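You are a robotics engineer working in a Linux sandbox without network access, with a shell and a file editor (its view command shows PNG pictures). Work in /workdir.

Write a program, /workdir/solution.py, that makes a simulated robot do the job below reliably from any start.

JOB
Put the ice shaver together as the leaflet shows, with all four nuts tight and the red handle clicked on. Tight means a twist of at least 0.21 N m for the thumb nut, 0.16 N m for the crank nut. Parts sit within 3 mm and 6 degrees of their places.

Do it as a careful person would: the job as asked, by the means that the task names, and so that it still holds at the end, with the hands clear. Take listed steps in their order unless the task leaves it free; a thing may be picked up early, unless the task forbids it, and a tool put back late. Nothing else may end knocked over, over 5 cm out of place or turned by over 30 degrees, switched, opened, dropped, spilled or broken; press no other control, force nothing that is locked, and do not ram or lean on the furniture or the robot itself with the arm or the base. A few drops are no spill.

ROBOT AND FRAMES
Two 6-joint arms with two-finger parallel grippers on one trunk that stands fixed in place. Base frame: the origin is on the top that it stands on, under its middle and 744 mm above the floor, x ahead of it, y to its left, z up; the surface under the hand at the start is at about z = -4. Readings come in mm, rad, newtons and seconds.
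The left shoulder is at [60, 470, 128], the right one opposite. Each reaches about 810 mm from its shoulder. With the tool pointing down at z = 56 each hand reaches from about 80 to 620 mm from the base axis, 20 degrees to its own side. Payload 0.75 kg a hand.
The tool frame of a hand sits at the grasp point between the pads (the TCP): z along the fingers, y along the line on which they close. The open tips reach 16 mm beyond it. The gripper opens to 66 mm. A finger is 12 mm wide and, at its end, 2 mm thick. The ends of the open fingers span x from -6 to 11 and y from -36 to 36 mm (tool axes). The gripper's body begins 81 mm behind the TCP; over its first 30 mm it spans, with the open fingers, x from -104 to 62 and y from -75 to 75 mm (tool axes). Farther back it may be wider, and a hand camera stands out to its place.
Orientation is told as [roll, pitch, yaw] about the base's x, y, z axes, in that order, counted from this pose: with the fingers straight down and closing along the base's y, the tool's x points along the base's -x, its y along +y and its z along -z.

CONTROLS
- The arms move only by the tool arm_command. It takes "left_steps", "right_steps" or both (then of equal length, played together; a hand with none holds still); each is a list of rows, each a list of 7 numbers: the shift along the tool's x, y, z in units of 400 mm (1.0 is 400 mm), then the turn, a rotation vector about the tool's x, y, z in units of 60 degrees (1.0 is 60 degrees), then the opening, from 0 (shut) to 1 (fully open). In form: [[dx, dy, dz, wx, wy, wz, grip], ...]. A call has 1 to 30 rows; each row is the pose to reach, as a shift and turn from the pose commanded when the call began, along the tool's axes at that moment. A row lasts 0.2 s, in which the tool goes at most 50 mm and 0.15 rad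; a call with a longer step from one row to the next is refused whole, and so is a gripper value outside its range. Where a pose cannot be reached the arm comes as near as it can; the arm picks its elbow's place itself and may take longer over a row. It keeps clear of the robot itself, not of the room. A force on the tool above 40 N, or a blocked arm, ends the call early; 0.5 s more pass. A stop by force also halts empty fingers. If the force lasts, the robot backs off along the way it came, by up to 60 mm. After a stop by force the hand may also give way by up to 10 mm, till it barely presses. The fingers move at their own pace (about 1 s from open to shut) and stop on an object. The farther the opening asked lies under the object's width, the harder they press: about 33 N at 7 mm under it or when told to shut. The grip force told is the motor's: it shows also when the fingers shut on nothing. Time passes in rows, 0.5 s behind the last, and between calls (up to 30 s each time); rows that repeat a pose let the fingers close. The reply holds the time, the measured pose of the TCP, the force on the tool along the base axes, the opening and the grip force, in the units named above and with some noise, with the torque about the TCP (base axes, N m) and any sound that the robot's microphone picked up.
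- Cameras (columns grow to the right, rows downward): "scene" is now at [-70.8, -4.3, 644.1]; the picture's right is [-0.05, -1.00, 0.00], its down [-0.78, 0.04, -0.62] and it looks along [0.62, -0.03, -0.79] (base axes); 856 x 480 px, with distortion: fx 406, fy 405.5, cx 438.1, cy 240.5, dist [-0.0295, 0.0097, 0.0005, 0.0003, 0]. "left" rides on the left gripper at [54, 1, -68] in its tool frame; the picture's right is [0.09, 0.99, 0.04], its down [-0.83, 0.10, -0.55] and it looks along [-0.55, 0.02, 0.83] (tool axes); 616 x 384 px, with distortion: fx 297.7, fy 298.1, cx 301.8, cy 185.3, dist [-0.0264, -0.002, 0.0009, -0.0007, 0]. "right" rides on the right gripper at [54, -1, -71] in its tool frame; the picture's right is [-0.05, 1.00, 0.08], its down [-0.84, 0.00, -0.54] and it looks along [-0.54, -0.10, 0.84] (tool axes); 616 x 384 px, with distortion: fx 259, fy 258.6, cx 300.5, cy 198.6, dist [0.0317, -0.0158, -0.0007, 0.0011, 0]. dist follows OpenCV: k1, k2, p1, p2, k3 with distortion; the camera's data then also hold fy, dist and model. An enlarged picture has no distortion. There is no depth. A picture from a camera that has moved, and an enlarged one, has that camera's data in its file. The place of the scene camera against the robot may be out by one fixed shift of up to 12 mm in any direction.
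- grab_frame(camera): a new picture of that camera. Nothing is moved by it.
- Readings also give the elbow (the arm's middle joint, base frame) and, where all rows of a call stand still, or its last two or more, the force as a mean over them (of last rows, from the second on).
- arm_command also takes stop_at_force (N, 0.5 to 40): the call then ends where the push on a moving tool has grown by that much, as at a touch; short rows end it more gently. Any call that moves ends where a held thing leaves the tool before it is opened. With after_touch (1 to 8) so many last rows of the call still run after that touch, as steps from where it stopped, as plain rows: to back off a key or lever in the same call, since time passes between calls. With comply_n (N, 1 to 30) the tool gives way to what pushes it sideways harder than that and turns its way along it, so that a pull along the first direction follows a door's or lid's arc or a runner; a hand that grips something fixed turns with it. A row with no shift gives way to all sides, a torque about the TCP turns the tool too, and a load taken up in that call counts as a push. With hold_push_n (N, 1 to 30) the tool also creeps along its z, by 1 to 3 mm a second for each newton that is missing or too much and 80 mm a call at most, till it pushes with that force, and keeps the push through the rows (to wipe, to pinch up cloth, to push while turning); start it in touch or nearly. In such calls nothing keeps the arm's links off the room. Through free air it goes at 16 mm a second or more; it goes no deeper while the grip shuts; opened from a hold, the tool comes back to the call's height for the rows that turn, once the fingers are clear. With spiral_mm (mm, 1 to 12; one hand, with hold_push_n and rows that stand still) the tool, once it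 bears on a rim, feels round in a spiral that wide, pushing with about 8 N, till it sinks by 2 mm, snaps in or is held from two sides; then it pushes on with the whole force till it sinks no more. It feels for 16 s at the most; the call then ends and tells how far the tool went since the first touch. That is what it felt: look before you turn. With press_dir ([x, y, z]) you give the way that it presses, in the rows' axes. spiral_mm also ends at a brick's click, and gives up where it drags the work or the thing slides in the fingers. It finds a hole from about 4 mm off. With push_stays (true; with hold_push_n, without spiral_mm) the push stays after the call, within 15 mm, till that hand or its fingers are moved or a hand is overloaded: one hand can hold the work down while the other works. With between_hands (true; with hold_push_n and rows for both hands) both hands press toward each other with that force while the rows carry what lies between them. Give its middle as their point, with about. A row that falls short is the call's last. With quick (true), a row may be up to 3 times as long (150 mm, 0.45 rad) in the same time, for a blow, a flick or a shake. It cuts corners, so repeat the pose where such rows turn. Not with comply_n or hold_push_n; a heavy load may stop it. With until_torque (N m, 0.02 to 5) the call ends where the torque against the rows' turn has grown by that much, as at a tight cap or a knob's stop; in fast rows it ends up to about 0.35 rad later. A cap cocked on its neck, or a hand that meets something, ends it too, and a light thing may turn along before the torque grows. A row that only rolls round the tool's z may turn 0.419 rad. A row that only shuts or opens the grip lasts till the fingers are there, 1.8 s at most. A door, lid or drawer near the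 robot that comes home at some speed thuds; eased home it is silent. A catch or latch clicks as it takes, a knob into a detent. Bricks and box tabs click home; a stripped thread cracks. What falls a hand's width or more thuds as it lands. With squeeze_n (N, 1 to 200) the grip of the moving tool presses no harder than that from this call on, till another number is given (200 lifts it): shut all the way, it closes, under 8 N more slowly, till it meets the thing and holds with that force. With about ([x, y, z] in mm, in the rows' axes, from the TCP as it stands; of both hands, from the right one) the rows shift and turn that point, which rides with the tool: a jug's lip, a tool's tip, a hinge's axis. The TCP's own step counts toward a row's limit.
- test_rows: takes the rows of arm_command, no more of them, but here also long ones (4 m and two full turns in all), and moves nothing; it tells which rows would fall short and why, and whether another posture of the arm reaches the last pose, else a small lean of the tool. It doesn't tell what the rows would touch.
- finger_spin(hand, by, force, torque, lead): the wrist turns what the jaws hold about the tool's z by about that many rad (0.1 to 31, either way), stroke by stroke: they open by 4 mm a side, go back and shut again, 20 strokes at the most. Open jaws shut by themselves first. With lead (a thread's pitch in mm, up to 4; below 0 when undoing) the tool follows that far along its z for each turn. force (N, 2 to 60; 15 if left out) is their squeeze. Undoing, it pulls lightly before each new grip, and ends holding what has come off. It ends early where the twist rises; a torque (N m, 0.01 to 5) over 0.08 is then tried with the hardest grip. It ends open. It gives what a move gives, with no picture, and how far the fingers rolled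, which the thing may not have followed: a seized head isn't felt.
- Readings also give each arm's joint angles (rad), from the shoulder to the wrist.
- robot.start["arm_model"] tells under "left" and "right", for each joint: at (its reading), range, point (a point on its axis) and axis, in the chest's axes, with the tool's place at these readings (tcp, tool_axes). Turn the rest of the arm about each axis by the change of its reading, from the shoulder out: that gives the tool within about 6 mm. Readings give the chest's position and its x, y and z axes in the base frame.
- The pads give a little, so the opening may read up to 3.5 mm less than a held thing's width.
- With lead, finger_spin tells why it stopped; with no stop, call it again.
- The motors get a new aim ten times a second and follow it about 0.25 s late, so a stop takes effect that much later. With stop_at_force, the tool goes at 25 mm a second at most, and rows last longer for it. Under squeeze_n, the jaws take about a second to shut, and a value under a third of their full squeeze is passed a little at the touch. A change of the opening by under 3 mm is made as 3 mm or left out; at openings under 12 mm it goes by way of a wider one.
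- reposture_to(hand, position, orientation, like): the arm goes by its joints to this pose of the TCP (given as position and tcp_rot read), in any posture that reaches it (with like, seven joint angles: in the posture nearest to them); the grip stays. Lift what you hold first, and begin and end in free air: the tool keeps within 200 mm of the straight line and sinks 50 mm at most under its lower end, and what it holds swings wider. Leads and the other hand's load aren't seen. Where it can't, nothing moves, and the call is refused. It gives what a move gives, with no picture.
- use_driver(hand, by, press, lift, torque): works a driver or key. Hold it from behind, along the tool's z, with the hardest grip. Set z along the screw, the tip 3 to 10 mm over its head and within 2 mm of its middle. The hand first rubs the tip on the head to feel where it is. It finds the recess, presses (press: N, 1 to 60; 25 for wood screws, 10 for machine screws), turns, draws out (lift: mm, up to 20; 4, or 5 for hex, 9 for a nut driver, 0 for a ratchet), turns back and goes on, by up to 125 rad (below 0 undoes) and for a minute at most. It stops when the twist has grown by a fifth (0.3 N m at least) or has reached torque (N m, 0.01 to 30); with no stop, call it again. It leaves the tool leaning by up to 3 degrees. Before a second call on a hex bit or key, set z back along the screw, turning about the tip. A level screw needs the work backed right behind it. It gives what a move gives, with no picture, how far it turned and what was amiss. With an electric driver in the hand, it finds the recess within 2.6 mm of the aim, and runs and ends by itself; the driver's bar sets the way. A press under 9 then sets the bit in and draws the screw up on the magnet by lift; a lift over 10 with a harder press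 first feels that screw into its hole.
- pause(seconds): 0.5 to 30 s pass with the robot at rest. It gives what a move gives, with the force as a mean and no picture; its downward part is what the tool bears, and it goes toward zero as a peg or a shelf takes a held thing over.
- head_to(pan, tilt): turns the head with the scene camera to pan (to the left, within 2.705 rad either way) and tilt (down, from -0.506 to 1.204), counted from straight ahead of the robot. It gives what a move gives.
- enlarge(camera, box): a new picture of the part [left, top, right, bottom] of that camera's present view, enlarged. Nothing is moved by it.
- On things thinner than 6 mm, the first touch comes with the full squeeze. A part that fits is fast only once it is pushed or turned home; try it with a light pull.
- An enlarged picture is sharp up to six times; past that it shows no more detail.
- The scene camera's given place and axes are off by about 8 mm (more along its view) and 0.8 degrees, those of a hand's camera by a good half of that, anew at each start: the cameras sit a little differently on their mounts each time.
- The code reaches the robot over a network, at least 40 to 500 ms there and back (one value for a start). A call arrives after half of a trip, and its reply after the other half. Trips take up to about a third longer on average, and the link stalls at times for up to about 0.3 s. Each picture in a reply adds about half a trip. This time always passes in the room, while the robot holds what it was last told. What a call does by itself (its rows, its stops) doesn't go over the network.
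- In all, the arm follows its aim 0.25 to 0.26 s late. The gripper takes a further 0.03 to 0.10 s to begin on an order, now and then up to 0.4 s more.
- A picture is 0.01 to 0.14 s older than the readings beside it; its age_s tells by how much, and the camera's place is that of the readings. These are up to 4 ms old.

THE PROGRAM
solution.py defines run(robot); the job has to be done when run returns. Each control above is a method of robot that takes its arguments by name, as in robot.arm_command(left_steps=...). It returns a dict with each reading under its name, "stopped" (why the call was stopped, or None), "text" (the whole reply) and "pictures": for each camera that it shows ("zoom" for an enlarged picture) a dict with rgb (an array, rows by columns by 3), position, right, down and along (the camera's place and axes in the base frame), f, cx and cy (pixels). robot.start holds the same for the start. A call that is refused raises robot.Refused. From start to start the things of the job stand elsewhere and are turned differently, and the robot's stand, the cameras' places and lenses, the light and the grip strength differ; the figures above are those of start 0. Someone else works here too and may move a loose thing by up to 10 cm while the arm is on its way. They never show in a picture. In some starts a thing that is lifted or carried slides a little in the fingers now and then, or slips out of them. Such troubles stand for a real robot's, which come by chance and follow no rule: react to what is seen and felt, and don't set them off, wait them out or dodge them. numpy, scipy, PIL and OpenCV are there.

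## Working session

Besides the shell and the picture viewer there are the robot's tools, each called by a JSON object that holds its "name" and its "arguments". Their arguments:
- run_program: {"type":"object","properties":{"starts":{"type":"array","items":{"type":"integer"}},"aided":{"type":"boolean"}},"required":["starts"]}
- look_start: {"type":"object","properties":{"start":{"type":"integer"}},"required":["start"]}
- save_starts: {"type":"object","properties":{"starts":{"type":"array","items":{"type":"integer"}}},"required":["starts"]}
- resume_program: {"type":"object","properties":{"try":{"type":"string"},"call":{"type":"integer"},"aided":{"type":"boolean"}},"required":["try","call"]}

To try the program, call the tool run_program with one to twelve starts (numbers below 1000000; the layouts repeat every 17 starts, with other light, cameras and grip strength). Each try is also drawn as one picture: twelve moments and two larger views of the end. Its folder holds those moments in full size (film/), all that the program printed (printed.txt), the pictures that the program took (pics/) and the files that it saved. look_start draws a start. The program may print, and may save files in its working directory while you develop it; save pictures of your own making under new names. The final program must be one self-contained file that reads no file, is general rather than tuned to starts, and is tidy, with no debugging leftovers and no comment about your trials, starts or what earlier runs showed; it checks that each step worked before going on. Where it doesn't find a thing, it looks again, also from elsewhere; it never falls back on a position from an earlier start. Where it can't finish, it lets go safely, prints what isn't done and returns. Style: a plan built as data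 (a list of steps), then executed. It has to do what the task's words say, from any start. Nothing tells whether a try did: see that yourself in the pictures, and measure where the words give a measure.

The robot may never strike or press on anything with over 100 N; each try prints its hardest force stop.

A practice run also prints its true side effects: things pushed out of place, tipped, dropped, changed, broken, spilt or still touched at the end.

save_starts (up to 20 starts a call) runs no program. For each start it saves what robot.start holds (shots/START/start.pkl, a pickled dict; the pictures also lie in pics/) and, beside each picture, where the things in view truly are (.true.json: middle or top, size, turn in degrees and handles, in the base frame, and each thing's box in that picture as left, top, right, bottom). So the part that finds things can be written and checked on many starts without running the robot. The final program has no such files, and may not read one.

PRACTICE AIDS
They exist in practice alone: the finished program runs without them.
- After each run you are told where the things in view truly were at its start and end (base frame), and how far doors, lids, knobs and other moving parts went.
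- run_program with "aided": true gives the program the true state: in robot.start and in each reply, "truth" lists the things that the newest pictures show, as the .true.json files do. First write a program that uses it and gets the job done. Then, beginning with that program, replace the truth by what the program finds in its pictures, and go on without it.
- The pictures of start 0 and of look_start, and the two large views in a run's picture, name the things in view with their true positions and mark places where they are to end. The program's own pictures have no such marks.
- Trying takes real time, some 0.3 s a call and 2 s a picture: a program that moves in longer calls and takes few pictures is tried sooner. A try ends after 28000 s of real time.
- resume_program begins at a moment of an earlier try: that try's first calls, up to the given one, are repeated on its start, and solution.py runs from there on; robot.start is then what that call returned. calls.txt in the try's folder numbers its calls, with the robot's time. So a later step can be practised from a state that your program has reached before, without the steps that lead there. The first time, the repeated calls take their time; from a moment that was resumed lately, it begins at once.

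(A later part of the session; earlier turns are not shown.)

```bash
cd /workdir; cat src/10_geometry.py src/20_shapes.py src/30_vision.py
```

```text
"""Assembles the ice shaver with two arms, guided by shape models fitted to the camera pictures."""

from collections import namedtuple
from itertools import islice, product

import cv2
import numpy as np
from scipy.ndimage import label, maximum_filter
from scipy.spatial import ConvexHull
from scipy.spatial.transform import Rotation

# ---------------------------------------------------------------- geometry

UP = np.array([0.0, 0.0, 1.0])
DOWN = np.diag([-1.0, 1.0, -1.0])


def pose(p=(0, 0, 0), R=None):
    T = np.eye(4)
    T[:3, 3] = p
    if R is not None:
        T[:3, :3] = R
    return T


def turn(vector):
    return cv2.Rodrigues(np.array(vector, float))[0]


def turn_vector(R):
    return Rotation.from_matrix(R[:3, :3]).as_rotvec()


def inverse(T):
    return pose(-T[:3, :3].T @ T[:3, 3], T[:3, :3].T)


def carry(T, points):
    return np.asarray(points, float) @ T[:3, :3].T + T[:3, 3]


def step_pose(step):
    return pose(step[:3], turn(step[3:]))


def step_between(A, B):
    """Shift and turn from pose A to pose B, in A's axes."""
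    D = inverse(A) @ B
    return np.r_[D[:3, 3], turn_vector(D)]


def upright(p, yaw=0.0):
    return pose(p, turn(UP * yaw))


def turned(T, yaw):
    return pose(T[:3, 3], turn(UP * yaw) @ T[:3, :3])


def yaw_of(T):
    return np.arctan2(T[1, 0], T[0, 0])


def lean_of(T):
    return np.arccos(np.clip(T[2, 2], -1, 1))


def wrap(angle, period=2 * np.pi):
    return (angle + period / 2) % period - period / 2


def norm(v):
    return np.linalg.norm(v, axis=-1)


def unit(v):
    return v / (norm(v)[..., None] + 1e-12)


class Frame:
    """A pose that rides on another frame, or on the room."""

    def __init__(self, T, parent=None):
        self.T, self.parent = T, parent

    def world(self):
        return self.T if self.parent is None else self.parent.world() @ self.T

    def chain(self):
        return [self] + ([] if self.parent is None else self.parent.chain())

    def attach(self, parent):
        T = self.world()
        self.T = T if parent is None else inverse(parent.world()) @ T
        self.parent = parent

    @property
    def p(self):
        return self.world()[:3, 3].copy()


# ---------------------------------------------------------------- shapes

class Shape:
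    """The edges that a part shows and the solids with which it hides others (mm, at nominal size)."""

    def __init__(self, opaque=True):
        self.rings, self.walls, self.lines, self.domes = [], [], [], []
        self.tubes, self.blocks = [], []
        self.opaque = opaque
        self.corners, self.ball = np.zeros((0, 3)), (np.zeros(3), 0.0)

    def enclose(self, corners):
        self.corners = np.vstack([self.corners, corners])
        middle = (self.corners.min(0) + self.corners.max(0)) / 2
        self.ball = middle, norm(self.corners - middle).max()
        return self

    def ring(self, r, z, at=(0, 0)):
        self.rings.append((*at, r, z))
        return self

    def wall(self, r0, z0, r1, z1, at=(0, 0)):
        self.walls.append((*at, r0, z0, r1, z1))
        return self

    def solid(self, r, z0, z1, bore=0, at=(0, 0)):
        self.tubes.append((*at, bore, r, z0, z1))
        return self.enclose(np.vstack([circle(12) * r + (*at, z) for z in (z0, z1)]))

    def drum(self, r, z0, z1, bore=0, at=(0, 0)):
        return self.ring(r, z0, at).ring(r, z1, at).wall(r, z0, r, z1, at).solid(r, z0, z1, bore, at)

    def pin(self, r, z0, z1, at=(0, 0)):
        """A drum with a chamfered top."""
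        return self.ring(r, z0, at).ring(r - 0.7, z1, at).wall(r, z0, r, z1 - 1, at).solid(r, z0, z1 - 0.7, 0, at)

    def dome(self, r, z, bend, low, high):
        """A rounded shoulder: an arc of radius bend about (r, z), between two slopes, turned about the axis."""
        self.domes.append((r, z, bend, low, high))
        return self

    def line(self, a, b):
        self.lines.append((np.array(a, float), np.array(b, float)))
        return self

    def block(self, corners):
        self.blocks.append(np.unique(ConvexHull(corners).equations.round(6), axis=0))
        return self.enclose(corners)

    def outline(self, eye, gap):
        """Points and tangents of all edges and silhouettes, as seen from eye, about gap apart."""
        pieces = []

        def straight(a, b):
            n = max(int(norm(b - a) / gap), 1)
            pieces.append((a + np.outer((np.arange(n) + 0.5) / n, b - a), np.tile(unit(b - a), (n, 1))))

        def round_about(r):
            return circle(max(int(2 * np.pi * r / gap), 10))

        for x, y, r, z in self.rings:
            out = round_about(r)
            pieces.append((out * r + (x, y, z), np.c_[-out[:, 1], out[:, 0], out[:, 2]]))
        for x, y, r0, z0, r1, z1 in self.walls:
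            d = eye - (x, y, z0)
            reach = (r0 + (r1 - r0) / (z1 - z0) * d[2]) / max(norm(d[:2]), 1e-6)
            for side in (-1, 1):
                if abs(reach) < 0.95:
                    a = np.arctan2(d[1], d[0]) + side * np.arccos(reach)
                    out = np.array([np.cos(a), np.sin(a), 0])
                    straight(out * r0 + (x, y, z0), out * r1 + (x, y, z1))
                else:
                    pieces.append((np.zeros((0, 3)), np.zeros((0, 3))))
        for a, b in self.lines:
            straight(a, b)
        for r, z, bend, low, high in self.domes:
            out = round_about(8 * (r + bend))
            d = eye - (out * r + UP * z)
            across, height = (d * out).sum(1), d[:, 2]
            spread = np.arccos(np.minimum(bend / np.hypot(across, height), 1))
            slope = np.concatenate([wrap(np.arctan2(height, across) + s * spread) for s in (-1, 1)])
            out = np.vstack([out, out])
            normal = out * np.cos(slope)[:, None] + np.outer(np.sin(slope), UP)
            P = out * r + UP * z + bend * normal
            way = np.cumsum(np.minimum(norm(P - np.roll(P, 1, 0)), gap)) // gap
            keep = (slope > low) & (slope < high) & (way != np.roll(way, 1))
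            pieces.append((P[keep], unit(np.cross(normal, eye - P))[keep]))
        edge = np.concatenate([np.full(len(P), i) for i, (P, _) in enumerate(pieces)])
        return np.vstack([P for P, _ in pieces]), np.vstack([t for _, t in pieces]), edge

    def hides(self, P, eye, shrink=0.25):
        """Which of the points lie behind or inside this shape."""
        d = eye - P
        hidden = np.zeros(len(P), bool)
        rise = np.where(np.abs(d[:, 2]) < 1e-6, 1e-6, d[:, 2])
        flat = d[:, 0] ** 2 + d[:, 1] ** 2 + 1e-9
        for x, y, bore, r, z0, z1 in self.tubes:
            ta, tb = (z0 + shrink - P[:, 2]) / rise, (z1 - shrink - P[:, 2]) / rise
            t0, t1 = np.maximum(np.minimum(ta, tb), 0), np.minimum(np.maximum(ta, tb), 1)
            px, py = P[:, 0] - x, P[:, 1] - y
            b, c = px * d[:, 0] + py * d[:, 1], px * px + py * py
            near, first, last = ((flat * t + 2 * b) * t + c for t in (np.clip(-b / flat, t0, t1), t0, t1))
            inner = (bore + shrink) ** 2 if bore else -1
            hidden |= (t0 < t1) & (near < (r - shrink) ** 2) & (np.maximum(first, last) > inner)
        for planes in self.blocks:
            outside, rate = P @ planes[:, :3].T + planes[:, 3] + shrink, d @ planes[:, :3].T + 1e-12
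            t = -outside / rate
            hidden |= np.where(rate < 0, t, 0).max(1).clip(0) < np.where(rate > 0, t, 1).min(1).clip(None, 1)
        return hidden

    def distance(self, P):
        """How far each point lies outside the shape."""
        least = np.full(len(P), np.inf)
        for x, y, bore, r, z0, z1 in self.tubes:
            radius = np.hypot(P[:, 0] - x, P[:, 1] - y)
            across = np.maximum(radius - r, bore - radius) if bore else radius - r
            height = np.maximum(P[:, 2] - z1, z0 - P[:, 2])
            least = np.minimum(least, np.hypot(across.clip(0), height.clip(0)) + np.maximum(across, height).clip(None, 0))
        for planes in self.blocks:
            least = np.minimum(least, (P @ planes[:, :3].T + planes[:, 3]).max(1))
        return least

    def points(self):
        return np.vstack([self.outline(np.array(eye), 6.0)[0] for eye in ((500.0, 0, 20), (0, 500.0, 20))])


def circle(count):
    a = np.linspace(0, 2 * np.pi, count, endpoint=False)
    return np.c_[np.cos(a), np.sin(a), 0 * a]


def box(xs, ys, zs):
    return np.array([(x, y, z) for x in xs for y in ys for z in zs], float)


# ---------------------------------------------------------------- pictures

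class Body(Frame):
    """A shape at a pose; size is its scale against the nominal one."""

    def __init__(self, shape, T, size=1.0, parent=None):
        super().__init__(T, parent)
        self.shape, self.size = shape, size

    @property
    def middle(self):
        return self.to_world(self.shape.ball[0])

    def may_hide(self, other, eye):
        a, b = self.middle - eye, other.middle - eye
        reach = sum(np.arcsin(min(body.shape.ball[1] * body.size / norm(d), 1)) for body, d in ((self, a), (other, b)))
        return a @ b > np.cos(reach) * norm(a) * norm(b)

    def to_world(self, points):
        return carry(self.world(), np.asarray(points, float) * self.size)

    def to_own(self, points):
        return carry(inverse(self.world()), points) / self.size

    def gap(self, points):
        return self.size * self.shape.distance(self.to_own(points)).min()


def camera_pose(picture):
    axes = np.array([picture["right"], picture["down"], picture["along"]], float).T
    return pose(picture["position"], Rotation.from_matrix(axes).as_matrix())


class View:
    """A picture with its lens, taken from a camera frame."""

    def __init__(self, picture, camera):
        self.camera = camera
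        self.rgb = np.asarray(picture["rgb"])
        self.smooth = cv2.GaussianBlur(self.rgb.astype(np.float32), (0, 0), 0.8)
        self.f = np.array([picture["f"], picture.get("fy", picture["f"])], float)
        self.centre = np.array([picture["cx"], picture["cy"]], float)
        self.dist = np.array(picture.get("dist", np.zeros(5)), float)
        self.limits = np.array(self.rgb.shape[1::-1])
        self.field, self.blur, self.blurred = None, 0.0, None

    def project(self, points):
        c = carry(inverse(self.camera.world()), points)
        depth = np.maximum(c[..., 2], 1.0)
        x, y = np.clip(c[..., 0] / depth, -1.7, 1.7), np.clip(c[..., 1] / depth, -1.2, 1.2)
        if self.dist.any():
            k1, k2, p1, p2, k3 = self.dist
            r2 = np.minimum(x * x + y * y, 2.8)
            gain = 1 + r2 * (k1 + r2 * (k2 + r2 * k3))
            x, y = (x * gain + 2 * p1 * x * y + p2 * (r2 + 2 * x * x),
                    y * gain + p1 * (r2 + 2 * y * y) + 2 * p2 * x * y)
        return np.stack([x, y], -1) * self.f + self.centre

    def inside(self, pixels, margin=3):
        half = (self.limits - 1) / 2
        return (np.abs(pixels[..., 0] - half[0]) < half[0] - margin) & (np.abs(pixels[..., 1] - half[1]) < half[1] - margin)

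    def pixel_size(self, point):
        return max(carry(inverse(self.camera.world()), point)[2], 60.0) / self.f[0]

    def edges(self, body, hiders, gap=4.0):
        """The body's visible edge points, their pixels and their normals in the picture."""
        eye = self.camera.p
        P, tangent, edge = body.shape.outline(body.to_own(eye), gap * self.pixel_size(body.to_world(UP * 20)))
        P, tangent = body.to_world(P), tangent @ body.world()[:3, :3].T
        u = self.project(P)
        seen = np.flatnonzero(self.inside(u))
        for other in hiders:
            if len(seen) and other.shape.opaque and other.may_hide(body, eye):
                seen = seen[~other.shape.hides(other.to_own(P[seen]), other.to_own(eye))]
        P, u = P[seen], u[seen]
        along = unit(self.project(P + 0.05 * tangent[seen]) - u)
        return P, u, np.c_[-along[:, 1], along[:, 0]], edge[seen]

    def direction_field(self, blur):
        """Edge direction at each pixel as a doubled-angle vector, of length near 1 on a clear edge."""
        if self.field is None:
            image = cv2.GaussianBlur(self.smooth, (0, 0), 0.6)
            gx, gy = (cv2.Sobel(image, cv2.CV_32F, i, 1 - i, scale=0.125) for i in (1, 0))
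            xx, xy, yy = (gx * gx).sum(2), (gx * gy).sum(2), (gy * gy).sum(2)
            power = xx + yy
            floor = 3 * np.median(power) + 2 + 0.5 * cv2.GaussianBlur(power, (0, 0), 2.5)
            self.field = np.dstack([xx - yy, 2 * xy]) / (power + floor)[..., None]
        if abs(blur - self.blur) > 0.05 * blur:
            self.blur, self.blurred = blur, cv2.GaussianBlur(self.field, (0, 0), blur) * float(np.hypot(1, blur / 1.6))
        return self.blurred

    def agreement(self, pixels, normals, blur):
        """How well the picture's edges run as told at these pixels, from -1 to 1."""
        index = np.rint(pixels).astype(int)
        field = self.direction_field(blur)[index[..., 1].clip(0, self.limits[1] - 1),
                                           index[..., 0].clip(0, self.limits[0] - 1)]
        nx, ny = normals[..., 0], normals[..., 1]
        return (field[..., 0] * (nx * nx - ny * ny) + field[..., 1] * 2 * nx * ny) * self.inside(pixels, 0)

    def crossings(self, pixels, normals, reach):
        """Offsets along each normal at which the picture has an edge, and how clear each one is."""
        offsets = np.arange(-reach - 2, reach + 2.1, 1.0)
        line = pixels[:, None] + offsets[:, None] * normals[:, None]
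        side = np.c_[-normals[:, 1], normals[:, 0]][:, None]
        left, mid, right = (cv2.remap(self.smooth, (line + k * side).astype(np.float32), None, cv2.INTER_LINEAR,
                                      borderMode=cv2.BORDER_REPLICATE) for k in (-1.5, 0, 1.5))
        profile = (left + mid + right) / 3
        slope = norm(profile[:, 2:] - profile[:, :-2]) / 2
        before, here, after = slope[:, :-2], slope[:, 1:-1], slope[:, 2:]
        askew = norm(right - left)[:, 2:-2] / 3
        peak = (here > before) & (here >= after)
        shift = np.where(peak, 0.5 * (after - before) / np.maximum(2 * here - before - after, 1e-6), 0)
        return offsets[2:-2] + shift, peak * here ** 2 / (here ** 2 + 4 * askew ** 2 + 3.0 ** 2) * (here > 1.2)

    def colour(self, points):
        u = np.rint(self.project(points)).astype(int).clip(0, self.limits - 1)
        return np.median(self.smooth[u[..., 1], u[..., 0]], -2)


class Loose:
    """A frame that a fit may move, with what is believed of it beforehand."""

    def __init__(self, frame, spread, mean=None):
        self.frame = frame
        self.mean = frame.T.copy() if mean is None else mean
        spread = np.asarray(spread, float)
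        self.weight = np.diag(spread ** -2.0) if spread.ndim == 1 else np.linalg.inv(spread)
        self.covariance = None


class Trace:
    """The edges of one body in one view, with the picture's edges near them."""

    def __init__(self, view, body, hiders, loose, reach):
        self.view, self.body = view, body
        self.P, self.u, self.n, self.edge = view.edges(body, hiders)
        self.count = len(self.P)
        self.match = np.zeros(self.count)
        if not self.count:
            return
        self.offset, self.clear = view.crossings(self.u, self.n, reach)
        pull = np.stack([((view.project(self.P + 0.05 * e) - self.u) * self.n).sum(1) for e in np.eye(3)], 1) / 0.05
        self.J = np.zeros((self.count, 6 * len(loose)))
        for i, item in enumerate(loose):
            sign = (item.frame in body.chain()) - (item.frame in view.camera.chain())
            if sign:
                T = item.frame.world()
                own = pull @ T[:3, :3]
                self.J[:, 6 * i:6 * i + 6] = sign * np.c_[own, np.cross(carry(inverse(T), self.P), own)]
        self.noise = np.hypot(0.5, 0.15 / view.pixel_size(self.P.mean(0))) * np.sqrt(1 + self.count / 40)

    def targets(self, step, window):
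        """Where each point's edge is taken to be, and how much that counts."""
        weight = self.clear * np.exp(-0.5 * ((self.offset - (self.J @ step)[:, None]) / window) ** 2)
        self.match = weight.max(1)
        weight = weight ** 2
        total = weight.sum(1) + 1e-9
        self.found = (weight * self.offset).sum(1) / total
        return self.found, self.match / self.noise ** 2


def fit(sights, loose, windows=(4, 2, 1.2)):
    """Moves the loose frames until the bodies' edges lie on the pictures' edges.

    sights holds (view, bodies, hiders). Returns the last traces by (view, body).
    """
    size = 6 * len(loose)
    for window in windows:
        traces = [Trace(view, body, hiders, loose, int(2.5 * window) + 2)
                  for view, bodies, hiders in sights for body in bodies]
        prior, pull = np.zeros((size, size)), np.zeros(size)
        for i, item in enumerate(loose):
            own = slice(6 * i, 6 * i + 6)
            prior[own, own] = item.weight
            pull[own] = item.weight @ step_between(item.frame.T, item.mean)
        step = np.zeros(size)
        for _ in range(5):
            H, g = prior.copy(), pull.copy()
            for trace in traces:
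                if trace.count:
                    found, weight = trace.targets(step, window)
                    H += trace.J.T @ (trace.J * weight[:, None])
                    g += trace.J.T @ (weight * found)
            step = np.linalg.solve(H, g)
        covariance = np.linalg.inv(H)
        for i, item in enumerate(loose):
            own = slice(6 * i, 6 * i + 6)
            item.frame.T = item.frame.T @ step_pose(step[own])
            item.covariance = covariance[own, own]
    return {(trace.view, trace.body): trace for trace in traces}


def best_view(views, point):
    return min(views, key=lambda view: (np.abs(view.project(point) - view.limits / 2) - view.limits / 2).max())


def scan(views, part, reach, grid, yaws):
    """The three likeliest places of a part, slid level by up to reach and turned by the yaws: (score, pose)."""
    start = part.T
    xs, ys = (np.arange(-r, r + grid / 2, grid) for r in reach)
    shifts = np.dstack(np.meshgrid(xs, ys, 0.0, indexing="ij"))
    hopeful = part.looks_right(views, shifts)
    scores = np.zeros((len(yaws), len(xs), len(ys)))
    for layer, yaw in zip(scores, yaws if hopeful.any() else ()):
        part.T = turned(start, yaw)
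        view = best_view(views, part.middle)
        blur = max(0.5 * grid / view.pixel_size(part.p), 0.7)
        P, _, normals, _ = view.edges(part, [part], 3.0)
        some = slice(None, None, len(P) // 110 + 1)
        if len(P) > 8:
            pixels = view.project(P[some] + shifts[hopeful, None])
            layer[hopeful] = view.agreement(pixels, normals[some], blur).clip(-1, 0.8).mean(-1)
    part.T = start
    best = scores.max(0)
    peaks = np.argwhere((best == maximum_filter(best, int(8 / grid) | 1)) & (best > 0.15))
    return [(best[i, j], pose(shifts[i, j]) @ turned(start, yaws[scores[:, i, j].argmax()]))
            for i, j in sorted(peaks, key=lambda k: -best[tuple(k)])[:3]]


def likeliest(sights, T, ranges, keep=1):
    """Tries every shift and turn in the six ranges, about the pose T and along its axes, on the bodies in sight.

    Returns the best of them as transforms of the room.
    """
    steps = np.stack(np.meshgrid(*ranges, indexing="ij"), -1)
    flat = steps.reshape(-1, 6)
    turns = Rotation.from_rotvec(flat[:, 3:] @ T[:3, :3].T).as_matrix()
    shifts = T[:3, 3] - turns @ T[:3, 3] + flat[:, :3] @ T[:3, :3].T
    scores = -0.03 * norm(flat / (np.abs(flat).max(0) + 1e-9))
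    for view, bodies, hiders in sights:
        found = [view.edges(body, hiders, 5.0) for body in bodies]
        P, normals = (np.vstack([item[k] for item in found]) for k in (0, 2))
        some = slice(None, None, len(P) * len(flat) // 3000000 + 1)
        for batch in np.array_split(np.arange(len(flat)), len(flat) // 1000 + 1):
            moved = P[some] @ turns[batch].transpose(0, 2, 1) + shifts[batch, None]
            scores[batch] += view.agreement(view.project(moved), normals[some], 2.0).sum(1) / (len(P[some]) + 20)
    scores = scores.reshape(steps.shape[:-1])
    peaks = sorted(np.flatnonzero(scores == maximum_filter(scores, 3)), key=lambda k: -scores.flat[k])
    return [pose(shifts[k], turns[k]) for k in peaks[:keep]]


def span(reach, step):
    return np.arange(-(reach // step), reach // step + 1) * step


def likeness(view, body, hiders, blur=0.7):
    """How well a picture bears a body out: near 0 where nothing is, about 0.6 where it is."""
    _, pixels, normals, _ = view.edges(body, [body, *hiders], 3.0)
    return view.agreement(pixels, normals, blur).sum() / (len(pixels) + 10)


def quality(traces, body=None):
    """The share of edge points, of one body or of all, that the pictures bear out."""
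    match = [trace.match for (_, other), trace in traces.items() if body in (None, other)]
    match = np.concatenate(match + [np.zeros(3)])
    return match.mean()
```

```bash
cd /workdir; cat dev/last.sh dev/at.sh dev/screws.py dev/track.py; ls runs/049_start11 | grep -v '^o[0-9]' | head -50; cat runs/049_start11/printed.txt
```

```text
#!/bin/bash
# last.sh [pattern] [run]
cd /workdir; d=${2:+runs/$2}; d=${d:-$(ls -d runs/*/ | tail -1)}; echo $d; grep -E "${1:-.}" $d/notes.txt | sed 's/  */ /g; s/\[ /[/g; s/ \]/]/g' | sed "s/\.0,/,/g; s/\.0\]/]/g" | cut -c1-230
#!/bin/bash
# at.sh run from to : notes and moves in a range of calls
cd /workdir/runs/$1
python3 - $2 $3 ${4:-nm} <<'PY'
import sys,re
a,b=int(sys.argv[1]),int(sys.argv[2]); out=[]
if 'm' in sys.argv[3]:
  for l in open('moves.txt'):
    n=int(l.split()[0])
    if a<=n<=b:
        l=re.sub(r' t \d+\.\d+','',l)
        if 'l' not in sys.argv[3]: l=re.sub(r'lag \[.*?\]','',l); l=re.sub(r'(F \[.*?\]) \[.*?\]',r'\1',l)
        out.append((n,0,l))
if 'n' in sys.argv[3]:
  for l in open('notes.txt'):
    m=re.search(r'\[(\d+)\]',l)
    if m and a<=int(m[1])<=b and 'stops so far' not in l[:40] and ' felt ' not in l: out.append((int(m[1]),1,l))
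for _,_,l in sorted(out,key=lambda o:o[:2]): print(re.sub(r'\s+',' ',l).replace('[ ','[').replace(' ]',']').replace('np.float64','')[:190])
PY
import sys,re
for r in sys.argv[1:]:
    print('\n##',r,end=''); on=False; last=None
    for l in open(f'/workdir/runs/{r}/notes.txt'):
        w=re.sub(r'[\[\]]',' ',l[1:]).split()
        if len(w)<2: continue
        if w[1]=='felt': last=w; peak=max(peak,float(w[3])); continue
        if last: print(f'<{peak:.2f}>',end=' '); last=None
        peak=-1
        if w[1]=='stroke': on=True; print('\n',w[0],'stroke',*[round(float(x)) for x in w[2:]],end=': ')
        elif on and w[1]=='inspect': print(w[-2],end=' ')
        elif on and w[1]=='===': on=False; print('end',w[0],w[3],end='')
print()
import sys,ast
# track.py run name [from to]: changes of a thing's true place
last={}
a,b=(int(sys.argv[3]),int(sys.argv[4])) if len(sys.argv)>3 else (0,1e9)
prev=None
for l in open(f'/workdir/runs/{sys.argv[1]}/truth.txt'):
    n,r=l.split(' ',1)
    if not a<=int(n)<=b: continue
    now=[(round(t[1]),round(t[2]),round(t[5][0]),round(t[4])) for t in ast.literal_eval(r) if sys.argv[2] in t[0]]
    new=[t for t in now if not any(max(abs(x-y) for x,y in zip(t,p))<3 for p in prev or [])]
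    if new: print(n,new,end=' | ')
    prev=((prev or [])+new)[-6:]
print()
calls.txt
film
film.png
moves.txt
notes.txt
pics
printed.txt
solution.py
state116.pkl
state205.pkl
state252.pkl
state328.pkl
state337.pkl
state405.pkl
state464.pkl
state469.pkl
state59.pkl
state595.pkl
state672.pkl
state775.pkl
state856.pkl
state890.pkl
truth.txt
put the deck onto the legs: the deck is not where it was
put thumb nut 1 onto its rod: the thumb nut does not go home
put thumb nut 1 onto its rod: the right arm stopped: stopped in row 6 (right hand): the held thing left the tool; the commanded pose is now the measured one
put thumb nut 1 onto its rod: the thumb nut does not go in
put thumb nut 1 onto its rod: the thumb nut does not go in
put thumb nut 1 onto its rod: the thumb nut does not go in
put thumb nut 1 onto its rod: the thumb nut does not go in
Not done: put thumb nut 1 onto its rod; tighten thumb nut 1; put thumb nut 2 onto its rod; tighten thumb nut 2; put thumb nut 3 onto its rod; tighten thumb nut 3; put the grating disc into the deck; put the chamber onto the disc; put the pusher into the chamber; put the head onto the chamber; put the bush into the head; press the bush home; put the crank onto the shaft; put the crank nut onto the shaft; put the handle onto the crank; click the handle on; tighten the crank nut; take the hands clear and look the shaver over
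```

```bash
cd /workdir; grep -n 'TROUBLE\|STATE' runs/049_start11/notes.txt | cut -c1-220
```

```text
32:  [59] === STATE find the parts t 99.1 cpu 39 MB 294
59:  [116] === STATE put the cup into the base t 154.6 cpu 47 MB 294
98:  [205] === STATE put leg 1 over its rod t 253.7 cpu 55 MB 294
119:  [252] === STATE put leg 2 over its rod t 304.2 cpu 60 MB 294
152:  [328] === STATE put leg 3 over its rod t 392.1 cpu 67 MB 294
157:  [337] === STATE trouble t 403.4 cpu 69 MB 294
158:* [337] TROUBLE put the deck onto the legs the deck is not where it was ['mount', 'fetch', 'pick', 'look_at'] None
188:  [405] === STATE put the deck onto the legs t 486.4 cpu 92 MB 333
218:  [464] === STATE trouble t 566.9 cpu 98 MB 333
219:* [464] TROUBLE put thumb nut 1 onto its rod the thumb nut does not go home ['mount', 'insert'] None
221:  [469] === STATE trouble t 576.7 cpu 98 MB 333
222:* [469] TROUBLE put thumb nut 1 onto its rod the right arm stopped: stopped in row 6 (right hand): the held thing left the tool; the commanded pose is now the measured one ['recover', 'clear_hands', 'park', 'travel',
271:  [595] === STATE trouble t 740.4 cpu 112 MB 333
272:* [595] TROUBLE put thumb nut 1 onto its rod the thumb nut does not go in ['mount', 'insert', 'enter'] None
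300:  [672] === STATE trouble t 850.2 cpu 122 MB 333
301:* [672] TROUBLE put thumb nut 1 onto its rod the thumb nut does not go in ['mount', 'insert', 'enter'] None
340:  [775] === STATE trouble t 996.2 cpu 134 MB 333
341:* [775] TROUBLE put thumb nut 1 onto its rod the thumb nut does not go in ['mount', 'insert', 'enter'] None
372:  [856] === STATE trouble t 1107.5 cpu 145 MB 333
373:* [856] TROUBLE put thumb nut 1 onto its rod the thumb nut does not go in ['mount', 'insert', 'enter'] None
378:  [890] === STATE let go safely t 1151.3 cpu 150 MB 333
```

```bash
cd /workdir; dev/at.sh 049_start11 425 470 nm; python3 dev/track.py 049_start11 'thumb nut' 400 600; grep -E '^(44[0-9]|45[0-9]|46[0-9]|47[0-5]) ' runs/049_start11/truth.txt | python3 -c "
import sys,ast
for l in sys.stdin:
    n,r=l.split(' ',1); print(n,[t for t in ast.literal_eval(r) if ('thumb' in t[0] and t[5][0]>60) or 'base' in t[0] or 'deck' in t[0]])"
```

```text
425 left 5 tip [217.4 145.5 177.1] q [-1.19 -0.25 2.1 0.11 0.54 -0.17] F [0.2 0.2 3.3] 12.8 follow 
426 left 1 tip [217.2 145.7 175.4] q [-1.19 -0.25 2.1 0.11 0.54 -0.17] F [0.3 1.1 1.6] 65.6 grip 
 [427] localise left 0.04 0.55 [0.34 -0.31 -0.99 -0.04 0.04 -0.04] 
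 [430] search thumb nut [0.59 0.54 0.04 0.05] [-0.78 -0.02 1.31 -0.04 -0.4 0.] 
 [430] held thumb nut [0.61 0. 0.45] 
431 right 1 tip [413.1 -110.2 138.5] q [0.82 0.37 1.48 -0.04 0.81 -0.08] F [8. 7. 0.1] 28.2 follow 
432 right 2 tip [412.1 -109.8 125.9] q [0.82 0.37 1.51 -0.04 0.77 -0.08] F [0.4 1. 3.6] 28.2 follow 
433 right 2 tip [412.3 -110.3 125.8] q [0.82 0.37 1.51 -0.04 0.77 -0.09] F [-1.3 -0.8 -0.7] 28.2 trim 
434 right 2 tip [412.7 -109.9 126.1] q [0.82 0.37 1.51 -0.04 0.76 -0.09] F [-2.8 -1.9 -1.7] 28.2 trim 
435 right 2 tip [412.8 -109.7 126.2] q [0.82 0.37 1.51 -0.04 0.76 -0.09] F [-1.1 -1.2 -1.] 28.2 trim 
436 right 2 tip [412.9 -110.2 126.1] q [0.82 0.37 1.51 -0.04 0.76 -0.09] F [0.3 0.6 -0.2] 28.2 trim 
 [439] search thumb nut [0.56 0.53 0.07 0.06] [-0.05 -0.02 -0.01 0.02 -0.22 -0.] 
 [439] held thumb nut [0.59 0. 0.42] 
 [439] over the gate ('base', 14) [-0.43 -0.05 20.61] 0.1 
440 right 5 tip [413.6 -110. 115.1] q [0.82 0.4 1.51 -0.04 0.76 -0.09] F [-4. -5.9 3.3] 28.2 dip 
* [440] caught thumb nut 2.41 [-0.18 -0.07 2.41] [-4. -5.9 3.3] 
441 right 18 tip [413.9 -109.8 114.6] q [0.82 0.4 1.51 -0.04 0.77 -0.09] F [-2.5 -3.8 5.] 28.1 wiggle 
442 right 2 tip [413.8 -109.8 114.6] q [0.82 0.4 1.5 -0.04 0.77 -0.09] F [-5.1 -5.3 2.] 28.1 dip 
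443 right 2 tip [413.8 -109.8 114.6] q [0.82 0.4 1.5 -0.04 0.77 -0.09] F [-4.6 -5.8 5.1] 28.1 dip 
* [443] caught thumb nut 3.41 [0.07 0.08 3.41] [-4.6 -5.8 5.1] 
444 right 18 tip [414. -109.6 114.1] q [0.82 0.4 1.5 -0.04 0.77 -0.09] F [-1.6 -2.7 4.6] 27.9 wiggle 
445 right 2 tip [414. -109.6 114.] q [0.82 0.4 1.5 -0.04 0.77 -0.09] F [-5.8 -5.4 4.4] 27.9 dip 
 [448] search thumb nut [0.48 0.45 0.08 0.06] [-0.18 -0.03 -0.94 0.09 -1.42 -0.01] 
 [448] held thumb nut [0.55 0. 0.4] 
* [448] down thumb nut [0.01 -0.07 9.52] 0.27 
449 right 2 tip [413.8 -109.8 114.1] q [0.82 0.4 1.5 -0.04 0.77 -0.09] F [-4.6 -4.8 6.] 27.9 dip 
* [449] caught thumb nut 3.93 [-0.23 -0.13 3.93] [-4.6 -4.8 6.] 
450 right 18 tip [413.9 -109.7 113.6] q [0.82 0.41 1.49 -0.04 0.78 -0.09] F [-3.2 -4.9 6.] 27.7 wiggle 
451 right 2 tip [413.8 -109.7 113.5] q [0.82 0.41 1.49 -0.05 0.78 -0.09] F [-6.7 -7.3 1.8] 27.7 dip 
* [451] caught thumb nut 3.38 [-0.22 -0.13 3.38] [-6.7 -7.3 1.8] 
452 right 18 tip [413.7 -109.7 112.9] q [0.82 0.41 1.49 -0.05 0.79 -0.09] F [-3.3 -3.6 7.6] 27.7 wiggle 
453 right 2 tip [413.6 -109.7 112.9] q [0.82 0.41 1.49 -0.05 0.79 -0.09] F [-5.2 -6.6 4.1] 27.7 dip 
 [456] search thumb nut [0.45 0.43 0.41 0.1] [-0.76 -0. -0.75 -0.06 -1.3 0.01] 
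 [456] held thumb nut [0.53 0. 0.38] 
* [456] down thumb nut [0.15 -0.03 9.51] 0.24 
457 right 2 tip [413.9 -109.9 112.7] q [0.82 0.41 1.49 -0.05 0.79 -0.08] F [-2. -3.6 4.9] 27.7 dip 
* [457] caught thumb nut 3.6 [0.02 -0.1 3.6] [-2. -3.6 4.9] 
458 right 18 tip [414.1 -109.7 112.1] q [0.82 0.42 1.48 -0.05 0.8 -0.08] F [-2.5 -0.9 7.] 27.7 wiggle 
459 right 2 tip [414.1 -109.7 112.2] q [0.82 0.42 1.48 -0.05 0.8 -0.08] F [-7.7 -7. 2.4] 27.7 dip 
* [459] caught thumb nut 3.17 [0.2 0.05 3.17] [-7.7 -7. 2.4] 
460 right 18 tip [414. -110. 111.3] q [0.82 0.42 1.48 -0.05 0.81 -0.08] F [-3.5 -4.5 8.1] 27.7 wiggle 
461 right 2 tip [414. -109.9 111.3] q [0.82 0.42 1.48 -0.05 0.81 -0.09] F [-0.9 -1.9 6.1] 27.7 dip 
 [464] search thumb nut [0.43 0.41 0.41 0.1] [-0.66 0.01 -1.02 -0.09 -1.17 0.01] 
 [464] held thumb nut [0.53 0. 0.38] 
* [464] down thumb nut [0.21 -0.04 9.51] 0.26 
 [464] === STATE trouble t 566.9 cpu 98 MB 333 
* [464] TROUBLE put thumb nut 1 onto its rod the thumb nut does not go home ['mount', 'insert'] None 
465 right 1 tip [413.8 -109.7 111.5] q [0.82 0.42 1.47 -0.05 0.81 -0.09] F [-3.6 -4.3 -4.2] 27.7 ease 
466 left 1 tip [216.6 145.7 175.3] q [-1.19 -0.25 2.1 0.1 0.54 -0.16] F [0.3 -1.1 0.3] 65.6 ease 
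467 left 4 tip [217.5 145.6 255.2] q [-1.19 -0.29 1.86 0.08 0.82 -0.13] F [-0.3 -1.1 -4.1] 65.6 follow 
468 left 14 tip [297.2 446.3 251.5] q [-0.1 -0.22 1.64 0.01 1.72 -0.15] F [-3.6 0.1 -3.6] 65.6 follow 
469 right 6 tip [414. -108.9 230.9] q [0.82 0.36 1.15 -0.03 1.18 -0.1] F [3.3 4.3 3.7] 0.0 follow 
* [469] !! arm_command ['stopped in row 6 (right hand): the held thing left the tool; the commanded pose is now the measured one'] 
 [469] === STATE trouble t 576.7 cpu 98 MB 333 
* [469] TROUBLE put thumb nut 1 onto its rod the right arm stopped: stopped in row 6 (right hand): the held thing left the tool; the commanded pose is now the measured one ['recover', 'clear
470 right 1 tip [413. -109.2 230.4] q [0.82 0.36 1.15 -0.03 1.19 -0.1] F [-1.6 -1.4 -0.7] 0.0 ease 
400 [(289, 295, 5, 0), (216, -399, 5, 0), (287, 170, 5, 0)] | 419 [(287, 170, 31, 1)] | 422 [(278, 146, 140, 1)] | 423 [(403, -111, 142, 1)] | 431 [(400, -112, 138, 1)] | 432 [(289, 295, 5, 0), (399, -111, 126, 1)] | 433 [(216, -399, 5, 0)] | 440 [(400, -111, 115, 0)] | 469 [(401, -116, 115, 0)] | 498 [(289, 294, 33, 1)] | 501 [(290, 293, 52, 1)] | 502 [(110, 0, 51, 1)] | 503 [(113, 0, 27, 1)] | 504 [(216, -399, 5, 0)] | 506 [(113, 0, 0, 1)] | 507 [(116, -1, -4, 1), (401, -116, 115, 0)] | 527 [(117, -1, 26, 0)] | 530 [(117, -2, 142, 0)] | 531 [(404, -116, 143, 0)] | 532 [(216, -399, 5, 0)] | 539 [(402, -115, 138, 1)] | 540 [(402, -115, 131, 1)] | 541 [(401, -116, 115, 0)] | 600 [(386, -133, 253, 0)] | 
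440 [('aver base', 323.0, -98.0, -100.0, 0, [-3.0, 120.0]), ('aver deck', 317.0, -80.0, 20.0, 0, [97.0, 125.0]), ('thumb nut', 400.0, -111.0, -82.0, 0, [115.0, 131.0])]
441 [('aver base', 323.0, -98.0, -100.0, 0, [-3.0, 120.0]), ('aver deck', 317.0, -80.0, 20.0, 0, [97.0, 125.0]), ('thumb nut', 400.0, -111.0, -85.0, 0, [115.0, 131.0])]
442 [('aver base', 323.0, -98.0, -100.0, 0, [-3.0, 120.0]), ('aver deck', 317.0, -80.0, 20.0, 0, [97.0, 125.0]), ('thumb nut', 400.0, -111.0, -85.0, 0, [115.0, 131.0])]
443 [('aver base', 323.0, -98.0, -100.0, 0, [-3.0, 120.0]), ('aver deck', 317.0, -80.0, 20.0, 0, [97.0, 125.0]), ('thumb nut', 400.0, -111.0, -85.0, 0, [115.0, 131.0])]
444 [('aver base', 323.0, -98.0, -100.0, 0, [-3.0, 120.0]), ('aver deck', 317.0, -80.0, 20.0, 0, [97.0, 125.0]), ('thumb nut', 400.0, -111.0, -88.0, 0, [115.0, 131.0])]
445 [('aver base', 323.0, -98.0, -100.0, 0, [-3.0, 120.0]), ('aver deck', 317.0, -80.0, 20.0, 0, [97.0, 125.0]), ('thumb nut', 400.0, -111.0, -88.0, 0, [115.0, 131.0])]
446 [('aver base', 323.0, -98.0, -100.0, 0, [-3.0, 120.0]), ('aver deck', 317.0, -80.0, 20.0, 0, [97.0, 125.0]), ('thumb nut', 400.0, -111.0, -88.0, 0, [115.0, 131.0])]
447 [('aver base', 323.0, -98.0, -100.0, 0, [-3.0, 120.0]), ('aver deck', 317.0, -80.0, 20.0, 0, [97.0, 125.0]), ('thumb nut', 400.0, -111.0, -88.0, 0, [115.0, 131.0])]
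448 [('aver base', 323.0, -98.0, -100.0, 0, [-3.0, 120.0]), ('aver deck', 317.0, -80.0, 20.0, 0, [97.0, 125.0]), ('thumb nut', 400.0, -111.0, -88.0, 0, [115.0, 131.0])]
449 [('aver base', 323.0, -98.0, -100.0, 0, [-3.0, 120.0]), ('aver deck', 317.0, -80.0, 20.0, 0, [97.0, 125.0]), ('thumb nut', 400.0, -111.0, -88.0, 0, [115.0, 131.0])]
450 [('aver base', 323.0, -98.0, -100.0, 0, [-3.0, 120.0]), ('aver deck', 317.0, -80.0, 20.0, 0, [97.0, 125.0]), ('thumb nut', 400.0, -111.0, -89.0, 0, [115.0, 131.0])]
451 [('aver base', 324.0, -98.0, -100.0, 0, [-3.0, 120.0]), ('aver deck', 317.0, -80.0, 20.0, 0, [97.0, 125.0]), ('thumb nut', 400.0, -111.0, -89.0, 0, [115.0, 131.0])]
452 [('aver base', 324.0, -98.0, -100.0, 0, [-3.0, 120.0]), ('aver deck', 317.0, -80.0, 20.0, 0, [97.0, 125.0]), ('thumb nut', 400.0, -111.0, -89.0, 0, [115.0, 131.0])]
453 [('aver base', 324.0, -98.0, -100.0, 0, [-3.0, 120.0]), ('aver deck', 317.0, -80.0, 20.0, 0, [97.0, 125.0]), ('thumb nut', 400.0, -111.0, -89.0, 0, [115.0, 131.0])]
454 [('aver base', 324.0, -98.0, -100.0, 0, [-3.0, 120.0]), ('aver deck', 317.0, -80.0, 20.0, 0, [97.0, 125.0]), ('thumb nut', 400.0, -111.0, -89.0, 0, [115.0, 131.0])]
455 [('aver base', 324.0, -98.0, -100.0, 0, [-3.0, 120.0]), ('aver deck', 317.0, -80.0, 20.0, 0, [97.0, 125.0]), ('thumb nut', 400.0, -111.0, -89.0, 0, [115.0, 131.0])]
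456 [('aver base', 324.0, -98.0, -100.0, 0, [-3.0, 120.0]), ('aver deck', 317.0, -80.0, 20.0, 0, [97.0, 125.0]), ('thumb nut', 400.0, -111.0, -89.0, 0, [115.0, 131.0])]
457 [('aver base', 324.0, -98.0, -100.0, 0, [-3.0, 120.0]), ('aver deck', 317.0, -80.0, 20.0, 0, [97.0, 125.0]), ('thumb nut', 400.0, -111.0, -89.0, 0, [115.0, 131.0])]
458 [('aver base', 324.0, -98.0, -100.0, 0, [-3.0, 120.0]), ('aver deck', 317.0, -80.0, 20.0, 0, [97.0, 125.0]), ('thumb nut', 400.0, -111.0, -90.0, 0, [115.0, 131.0])]
459 [('aver base', 324.0, -98.0, -100.0, 0, [-3.0, 120.0]), ('aver deck', 317.0, -80.0, 20.0, 0, [97.0, 125.0]), ('thumb nut', 400.0, -111.0, -90.0, 0, [115.0, 131.0])]
460 [('aver base', 324.0, -98.0, -100.0, 0, [-3.0, 120.0]), ('aver deck', 317.0, -80.0, 20.0, 0, [97.0, 125.0]), ('thumb nut', 400.0, -111.0, -90.0, 0, [115.0, 131.0])]
461 [('aver base', 324.0, -98.0, -100.0, 0, [-3.0, 120.0]), ('aver deck', 317.0, -80.0, 20.0, 0, [97.0, 125.0]), ('thumb nut', 400.0, -111.0, -90.0, 0, [115.0, 131.0])]
462 [('aver base', 324.0, -98.0, -100.0, 0, [-3.0, 120.0]), ('aver deck', 317.0, -80.0, 20.0, 0, [97.0, 125.0]), ('thumb nut', 400.0, -111.0, -90.0, 0, [115.0, 131.0])]
463 [('aver base', 324.0, -98.0, -100.0, 0, [-3.0, 120.0]), ('aver deck', 317.0, -80.0, 20.0, 0, [97.0, 125.0]), ('thumb nut', 400.0, -111.0, -90.0, 0, [115.0, 131.0])]
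464 [('aver base', 324.0, -98.0, -100.0, 0, [-3.0, 120.0]), ('aver deck', 317.0, -80.0, 20.0, 0, [97.0, 125.0]), ('thumb nut', 400.0, -111.0, -90.0, 0, [115.0, 131.0])]
465 [('aver base', 324.0, -98.0, -100.0, 0, [-3.0, 120.0]), ('aver deck', 317.0, -80.0, 20.0, 0, [97.0, 125.0]), ('thumb nut', 400.0, -111.0, -90.0, 0, [115.0, 131.0])]
466 [('aver base', 324.0, -98.0, -100.0, 0, [-3.0, 120.0]), ('aver deck', 317.0, -80.0, 20.0, 0, [97.0, 125.0]), ('thumb nut', 400.0, -111.0, -90.0, 0, [115.0, 131.0])]
467 [('aver base', 324.0, -98.0, -100.0, 0, [-3.0, 120.0]), ('aver deck', 317.0, -80.0, 20.0, 0, [97.0, 125.0]), ('thumb nut', 400.0, -111.0, -90.0, 0, [115.0, 131.0])]
468 [('aver base', 324.0, -98.0, -100.0, 0, [-3.0, 120.0]), ('aver deck', 317.0, -80.0, 20.0, 0, [97.0, 125.0]), ('thumb nut', 400.0, -111.0, -90.0, 0, [115.0, 131.0])]
469 [('aver base', 325.0, -100.0, -102.0, 0, [-3.0, 120.0]), ('aver deck', 319.0, -82.0, 18.0, 0, [97.0, 125.0]), ('thumb nut', 401.0, -116.0, -91.0, 0, [115.0, 131.0])]
470 [('aver base', 325.0, -100.0, -102.0, 0, [-3.0, 120.0]), ('aver deck', 319.0, -82.0, 18.0, 0, [97.0, 125.0]), ('thumb nut', 401.0, -116.0, -91.0, 0, [115.0, 131.0])]
471 [('aver base', 325.0, -100.0, -102.0, 0, [-3.0, 120.0]), ('aver deck', 319.0, -82.0, 18.0, 0, [97.0, 125.0]), ('thumb nut', 401.0, -116.0, -91.0, 0, [115.0, 131.0])]
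472 [('aver base', 325.0, -100.0, -102.0, 0, [-3.0, 120.0]), ('aver deck', 319.0, -82.0, 18.0, 0, [97.0, 125.0]), ('thumb nut', 401.0, -116.0, -91.0, 0, [115.0, 131.0])]
473 [('aver base', 325.0, -100.0, -102.0, 0, [-3.0, 120.0]), ('aver deck', 319.0, -82.0, 18.0, 0, [97.0, 125.0]), ('thumb nut', 401.0, -116.0, -91.0, 0, [115.0, 131.0])]
474 [('aver base', 325.0, -100.0, -102.0, 0, [-3.0, 120.0]), ('aver deck', 319.0, -82.0, 18.0, 0, [97.0, 125.0]), ('thumb nut', 401.0, -116.0, -91.0, 0, [115.0, 131.0])]
475 [('aver base', 325.0, -100.0, -102.0, 0, [-3.0, 120.0]), ('aver deck', 319.0, -82.0, 18.0, 0, [97.0, 125.0]), ('thumb nut', 401.0, -116.0, -91.0, 0, [115.0, 131.0])]
```

```bash
cd /workdir; for r in runs/047_* runs/049_*; do echo $r $(grep ' size ' $r/notes.txt | awk '{print $4}') $(grep -E 'down (thumb|crank) nut' $r/notes.txt | sed 's/.*down \(.\)[a-z]* nut *\[/\1 /; s/\].*//' | awk '{printf "%s%s ", $1, $4}'); done; python3 dev/screws.py $(ls runs | grep 049_) | cut -c1-250
```

```text
runs/047_start0 97.1 t6.25 t6.24 t6.3
runs/047_start15
runs/047_start4 93.87 t6.72 t6.02 t7.38
runs/047_start7 108.19
runs/049_start0 96.97 t6.23 t6.39 t6.43 c4.69
runs/049_start11 105.38 t9.52 t9.51 t9.51
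runs/049_start13 96.5 t6.15 t6.62 t6.32 c5.68
runs/049_start14 101.78 t6.41 t6.48 t7.01 c4.48
runs/049_start15 101.27 t6.7 t6.54 t6.81 c4.67
runs/049_start3 107.59 t6.66 t6.51 t7. c7.56
runs/049_start4 93.92 t6.44 t6.69 t6.53 c5.29
runs/049_start7 108.2 t8.33 t8.4 t8.34 c6.18
runs/049_start8 97.88 t7.92 t7.69 t7.99 c5.09

## 049_start0
 421 stroke 6 112 -14: 5.97 5.97 5.5 5.09 4.69 4.3 3.9 3.49 3.07 2.67 2.25 1.84 1.45 1.03 0.62 <0.08> 0.21 <0.06> -0.19 <0.30> -0.18 end 641 tighten
 693 stroke 6 125 -1: 5.73 5.73 5.31 4.88 4.49 4.08 3.7 3.29 2.87 2.49 2.07 1.66 1.27 0.85 0.53 <0.07> 0.13 <0.34> -0.01 end 881 tighten
 934 stroke 0 199 -87: 5.92 5.81 4.87 3.88 2.95 1.98 1.02 0.52 <0.36> 0.03 end 1059 tighten
 1682 stroke 12 107 4: 5.18 4.9 4.4 4.05 3.8 3.54 3.3 3.01 2.74 2.42 2.11 1.77 1.47 1.22 0.97 0.76 0.41 0.03 -0.37 -0.63 -0.97 -1.01 -0.95 <0.43> -0.5 end 1952 tighten
## 049_start11
## 049_start13
 429 stroke 6 112 -14: 6.17 6.02 5.63 5.57 5.15 4.71 4.7 4.26 3.87 3.46 3.06 2.67 2.61 2.23 1.8 1.41 0.97 <0.09> 0.56 <0.06> 0.16 <0.03> -0.25 <0.41> -0.3 end 721 tighten
 771 stroke 0 205 -81: 6.12 5.92 4.96 3.99 2.99 2.03 1.12 0.51 <0.34> 0.24 end 906 tighten
 977 stroke 0 195 -92: 6.4 6.34 5.39 4.46 3.53 2.54 1.55 0.6 <0.34> 0. end 1107 tighten
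 1570 stroke 6 117 -9: 5.43 5.13 4.78 4.43 4.05 3.57 3.42 2.88 2.46 2.18 1.9 1.6 1.16 0.82 0.44 -0.24 -0.06 -0.51 -0.98 <0.08> -0.96 <0.15> -0.85 <0.42> -0.32 end 1977 tighten
## 049_start14
 435 stroke 0 187 -100: 6.22 6.22 5.2 4.18 3.14 2.1 1.11 0.47 <0.33> -0.09 end 561 tighten
 612 stroke 0 201 -85: 6.29 6.01 4.99 3.98 3.01 1.96 0.93 0.43 <0.42> -0.07 end 752 tighten
 821 stroke 0 190 -97: 6.52 6.36 5.32 4.31 3.29 2.23 1.26 0.48 <0.33> 0.24 end 932 tighten
 1415 stroke 0 193 -94: 4.71 4.07 3.29 2.36 1.5 0.64 0.08 -0.56 -0.49 <0.09> -1.14 <0.16> -0.46 end 1735 trouble
 1771 stroke 0 193 -94: 0.04 -1. -0.9 <0.08> -0.98 <0.18> -0.87 <0.44> -0.19 end 2097 tighten
## 049_start15
 472 stroke 0 193 -94: 6.17 6.14 5.16 4.09 3.07 2.1 1.11 0.52 <0.35> 0.01 end 606 tighten
 659 stroke 0 209 -77: 6.49 6.4 5.45 4.37 3.36 2.34 1.4 0.42 <0.32> -0.05 end 799 tighten
 873 stroke 0 197 -89: 6.29 6.14 5.15 4.11 3.15 2.06 1.07 0.52 <0.31> 0.09 end 1010 tighten
 1578 stroke 0 200 -86: 4.3 4.09 3.32 2.35 1.58 0.67 -0.18 -0.87 -1. <0.46> -0.58 end 1783 tighten
## 049_start3
 499 stroke 12 107 -13: 6.46 6.38 5.92 5.5 5.04 4.59 4.15 3.69 3.23 2.77 2.3 1.85 1.39 0.92 0.48 <0.07> -0.01 <0.38> -0.24 end 689 tighten
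 747 stroke 0 201 -85: 6.04 5.83 4.8 3.71 2.64 1.58 0.64 <0.10> -0.47 <0.30> -0.39 end 908 tighten
 956 stroke 0 190 -97: 6.36 6.35 5.35 4.25 3.18 2.13 1.12 0.45 <0.32> -0.02 end 1071 tighten
 1562 stroke 12 107 -2: 7.24 7.3 6.59 6.1 5.84 5.45 5.15 4.86 4.52 4.23 3.87 3.54 3.22 2.88 2.58 2.3 1.91 1.6 1.31 0.87 0.64 0.25 -0.15 -0.35 -0.68 -0.63 -0.71 <0.37> -0.33 <0.45> -0.2 end 1936 tighten
## 049_start4
 399 stroke 0 196 -90: 6.37 6.34 5.44 4.49 3.57 2.61 1.72 0.79 0.52 <0.32> -0.03 end 540 tighten
 591 stroke 6 146 -15: 6.07 6. 5.5 4.97 4.42 3.89 3.35 2.86 2.35 1.81 1.31 0.82 0.51 <0.07> 0.01 <0.36> -0.03 end 790 tighten
 827 stroke 0 206 -81: 6.07 6.03 5.08 4.15 3.19 2.29 1.39 0.54 <0.32> -0.05 end 960 tighten
 1464 stroke 6 135 -14: 5.36 5.25 4.48 4.31 3.79 3.23 3.16 2.82 2.26 1.92 1.77 1.22 0.65 0.26 0.04 -0.26 -0.57 <0.39> -0.91 <0.50> -1.17 end 1801 tighten
## 049_start7
 479 stroke 0 184 -103: 7.84 7.83 6.72 5.7 4.62 3.54 2.43 1.36 0.44 <0.36> 0.05 end 605 tighten
 659 stroke 0 199 -88: 8.28 8.22 7.11 6.06 5.02 3.93 2.84 1.77 0.68 <0.33> 0.26 end 792 tighten
 861 stroke 0 187 -100: 7.9 7.83 6.79 5.7 4.65 3.56 2.48 1.4 0.45 <0.34> 0.02 end 984 tighten
 1447 stroke 0 190 -97: 6.3 5.61 4.7 3.83 3.38 2.39 1.37 0.53 -0.53 -0.81 <0.46> -0.71 end 1587 tighten
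## 049_start8
 490 stroke 0 187 -100: 7.47 7.33 6.45 5.47 4.49 3.48 2.53 1.62 0.66 <0.31> 0.08 end 636 tighten
 685 stroke 0 202 -85: 7.73 7.49 6.45 5.52 4.59 3.65 2.67 1.72 0.82 0.49 <0.32> 0.13 end 836 tighten
 873 stroke 0 192 -95: 7.43 7.32 6.32 5.37 4.39 3.38 2.41 1.43 0.57 <0.33> 0.07 end 1013 tighten
 1521 stroke 0 194 -93: 4.1 4.19 3.65 2.93 2.31 1.47 0.76 0.16 -0.83 <0.44> -0.25 end 1768 tighten
```

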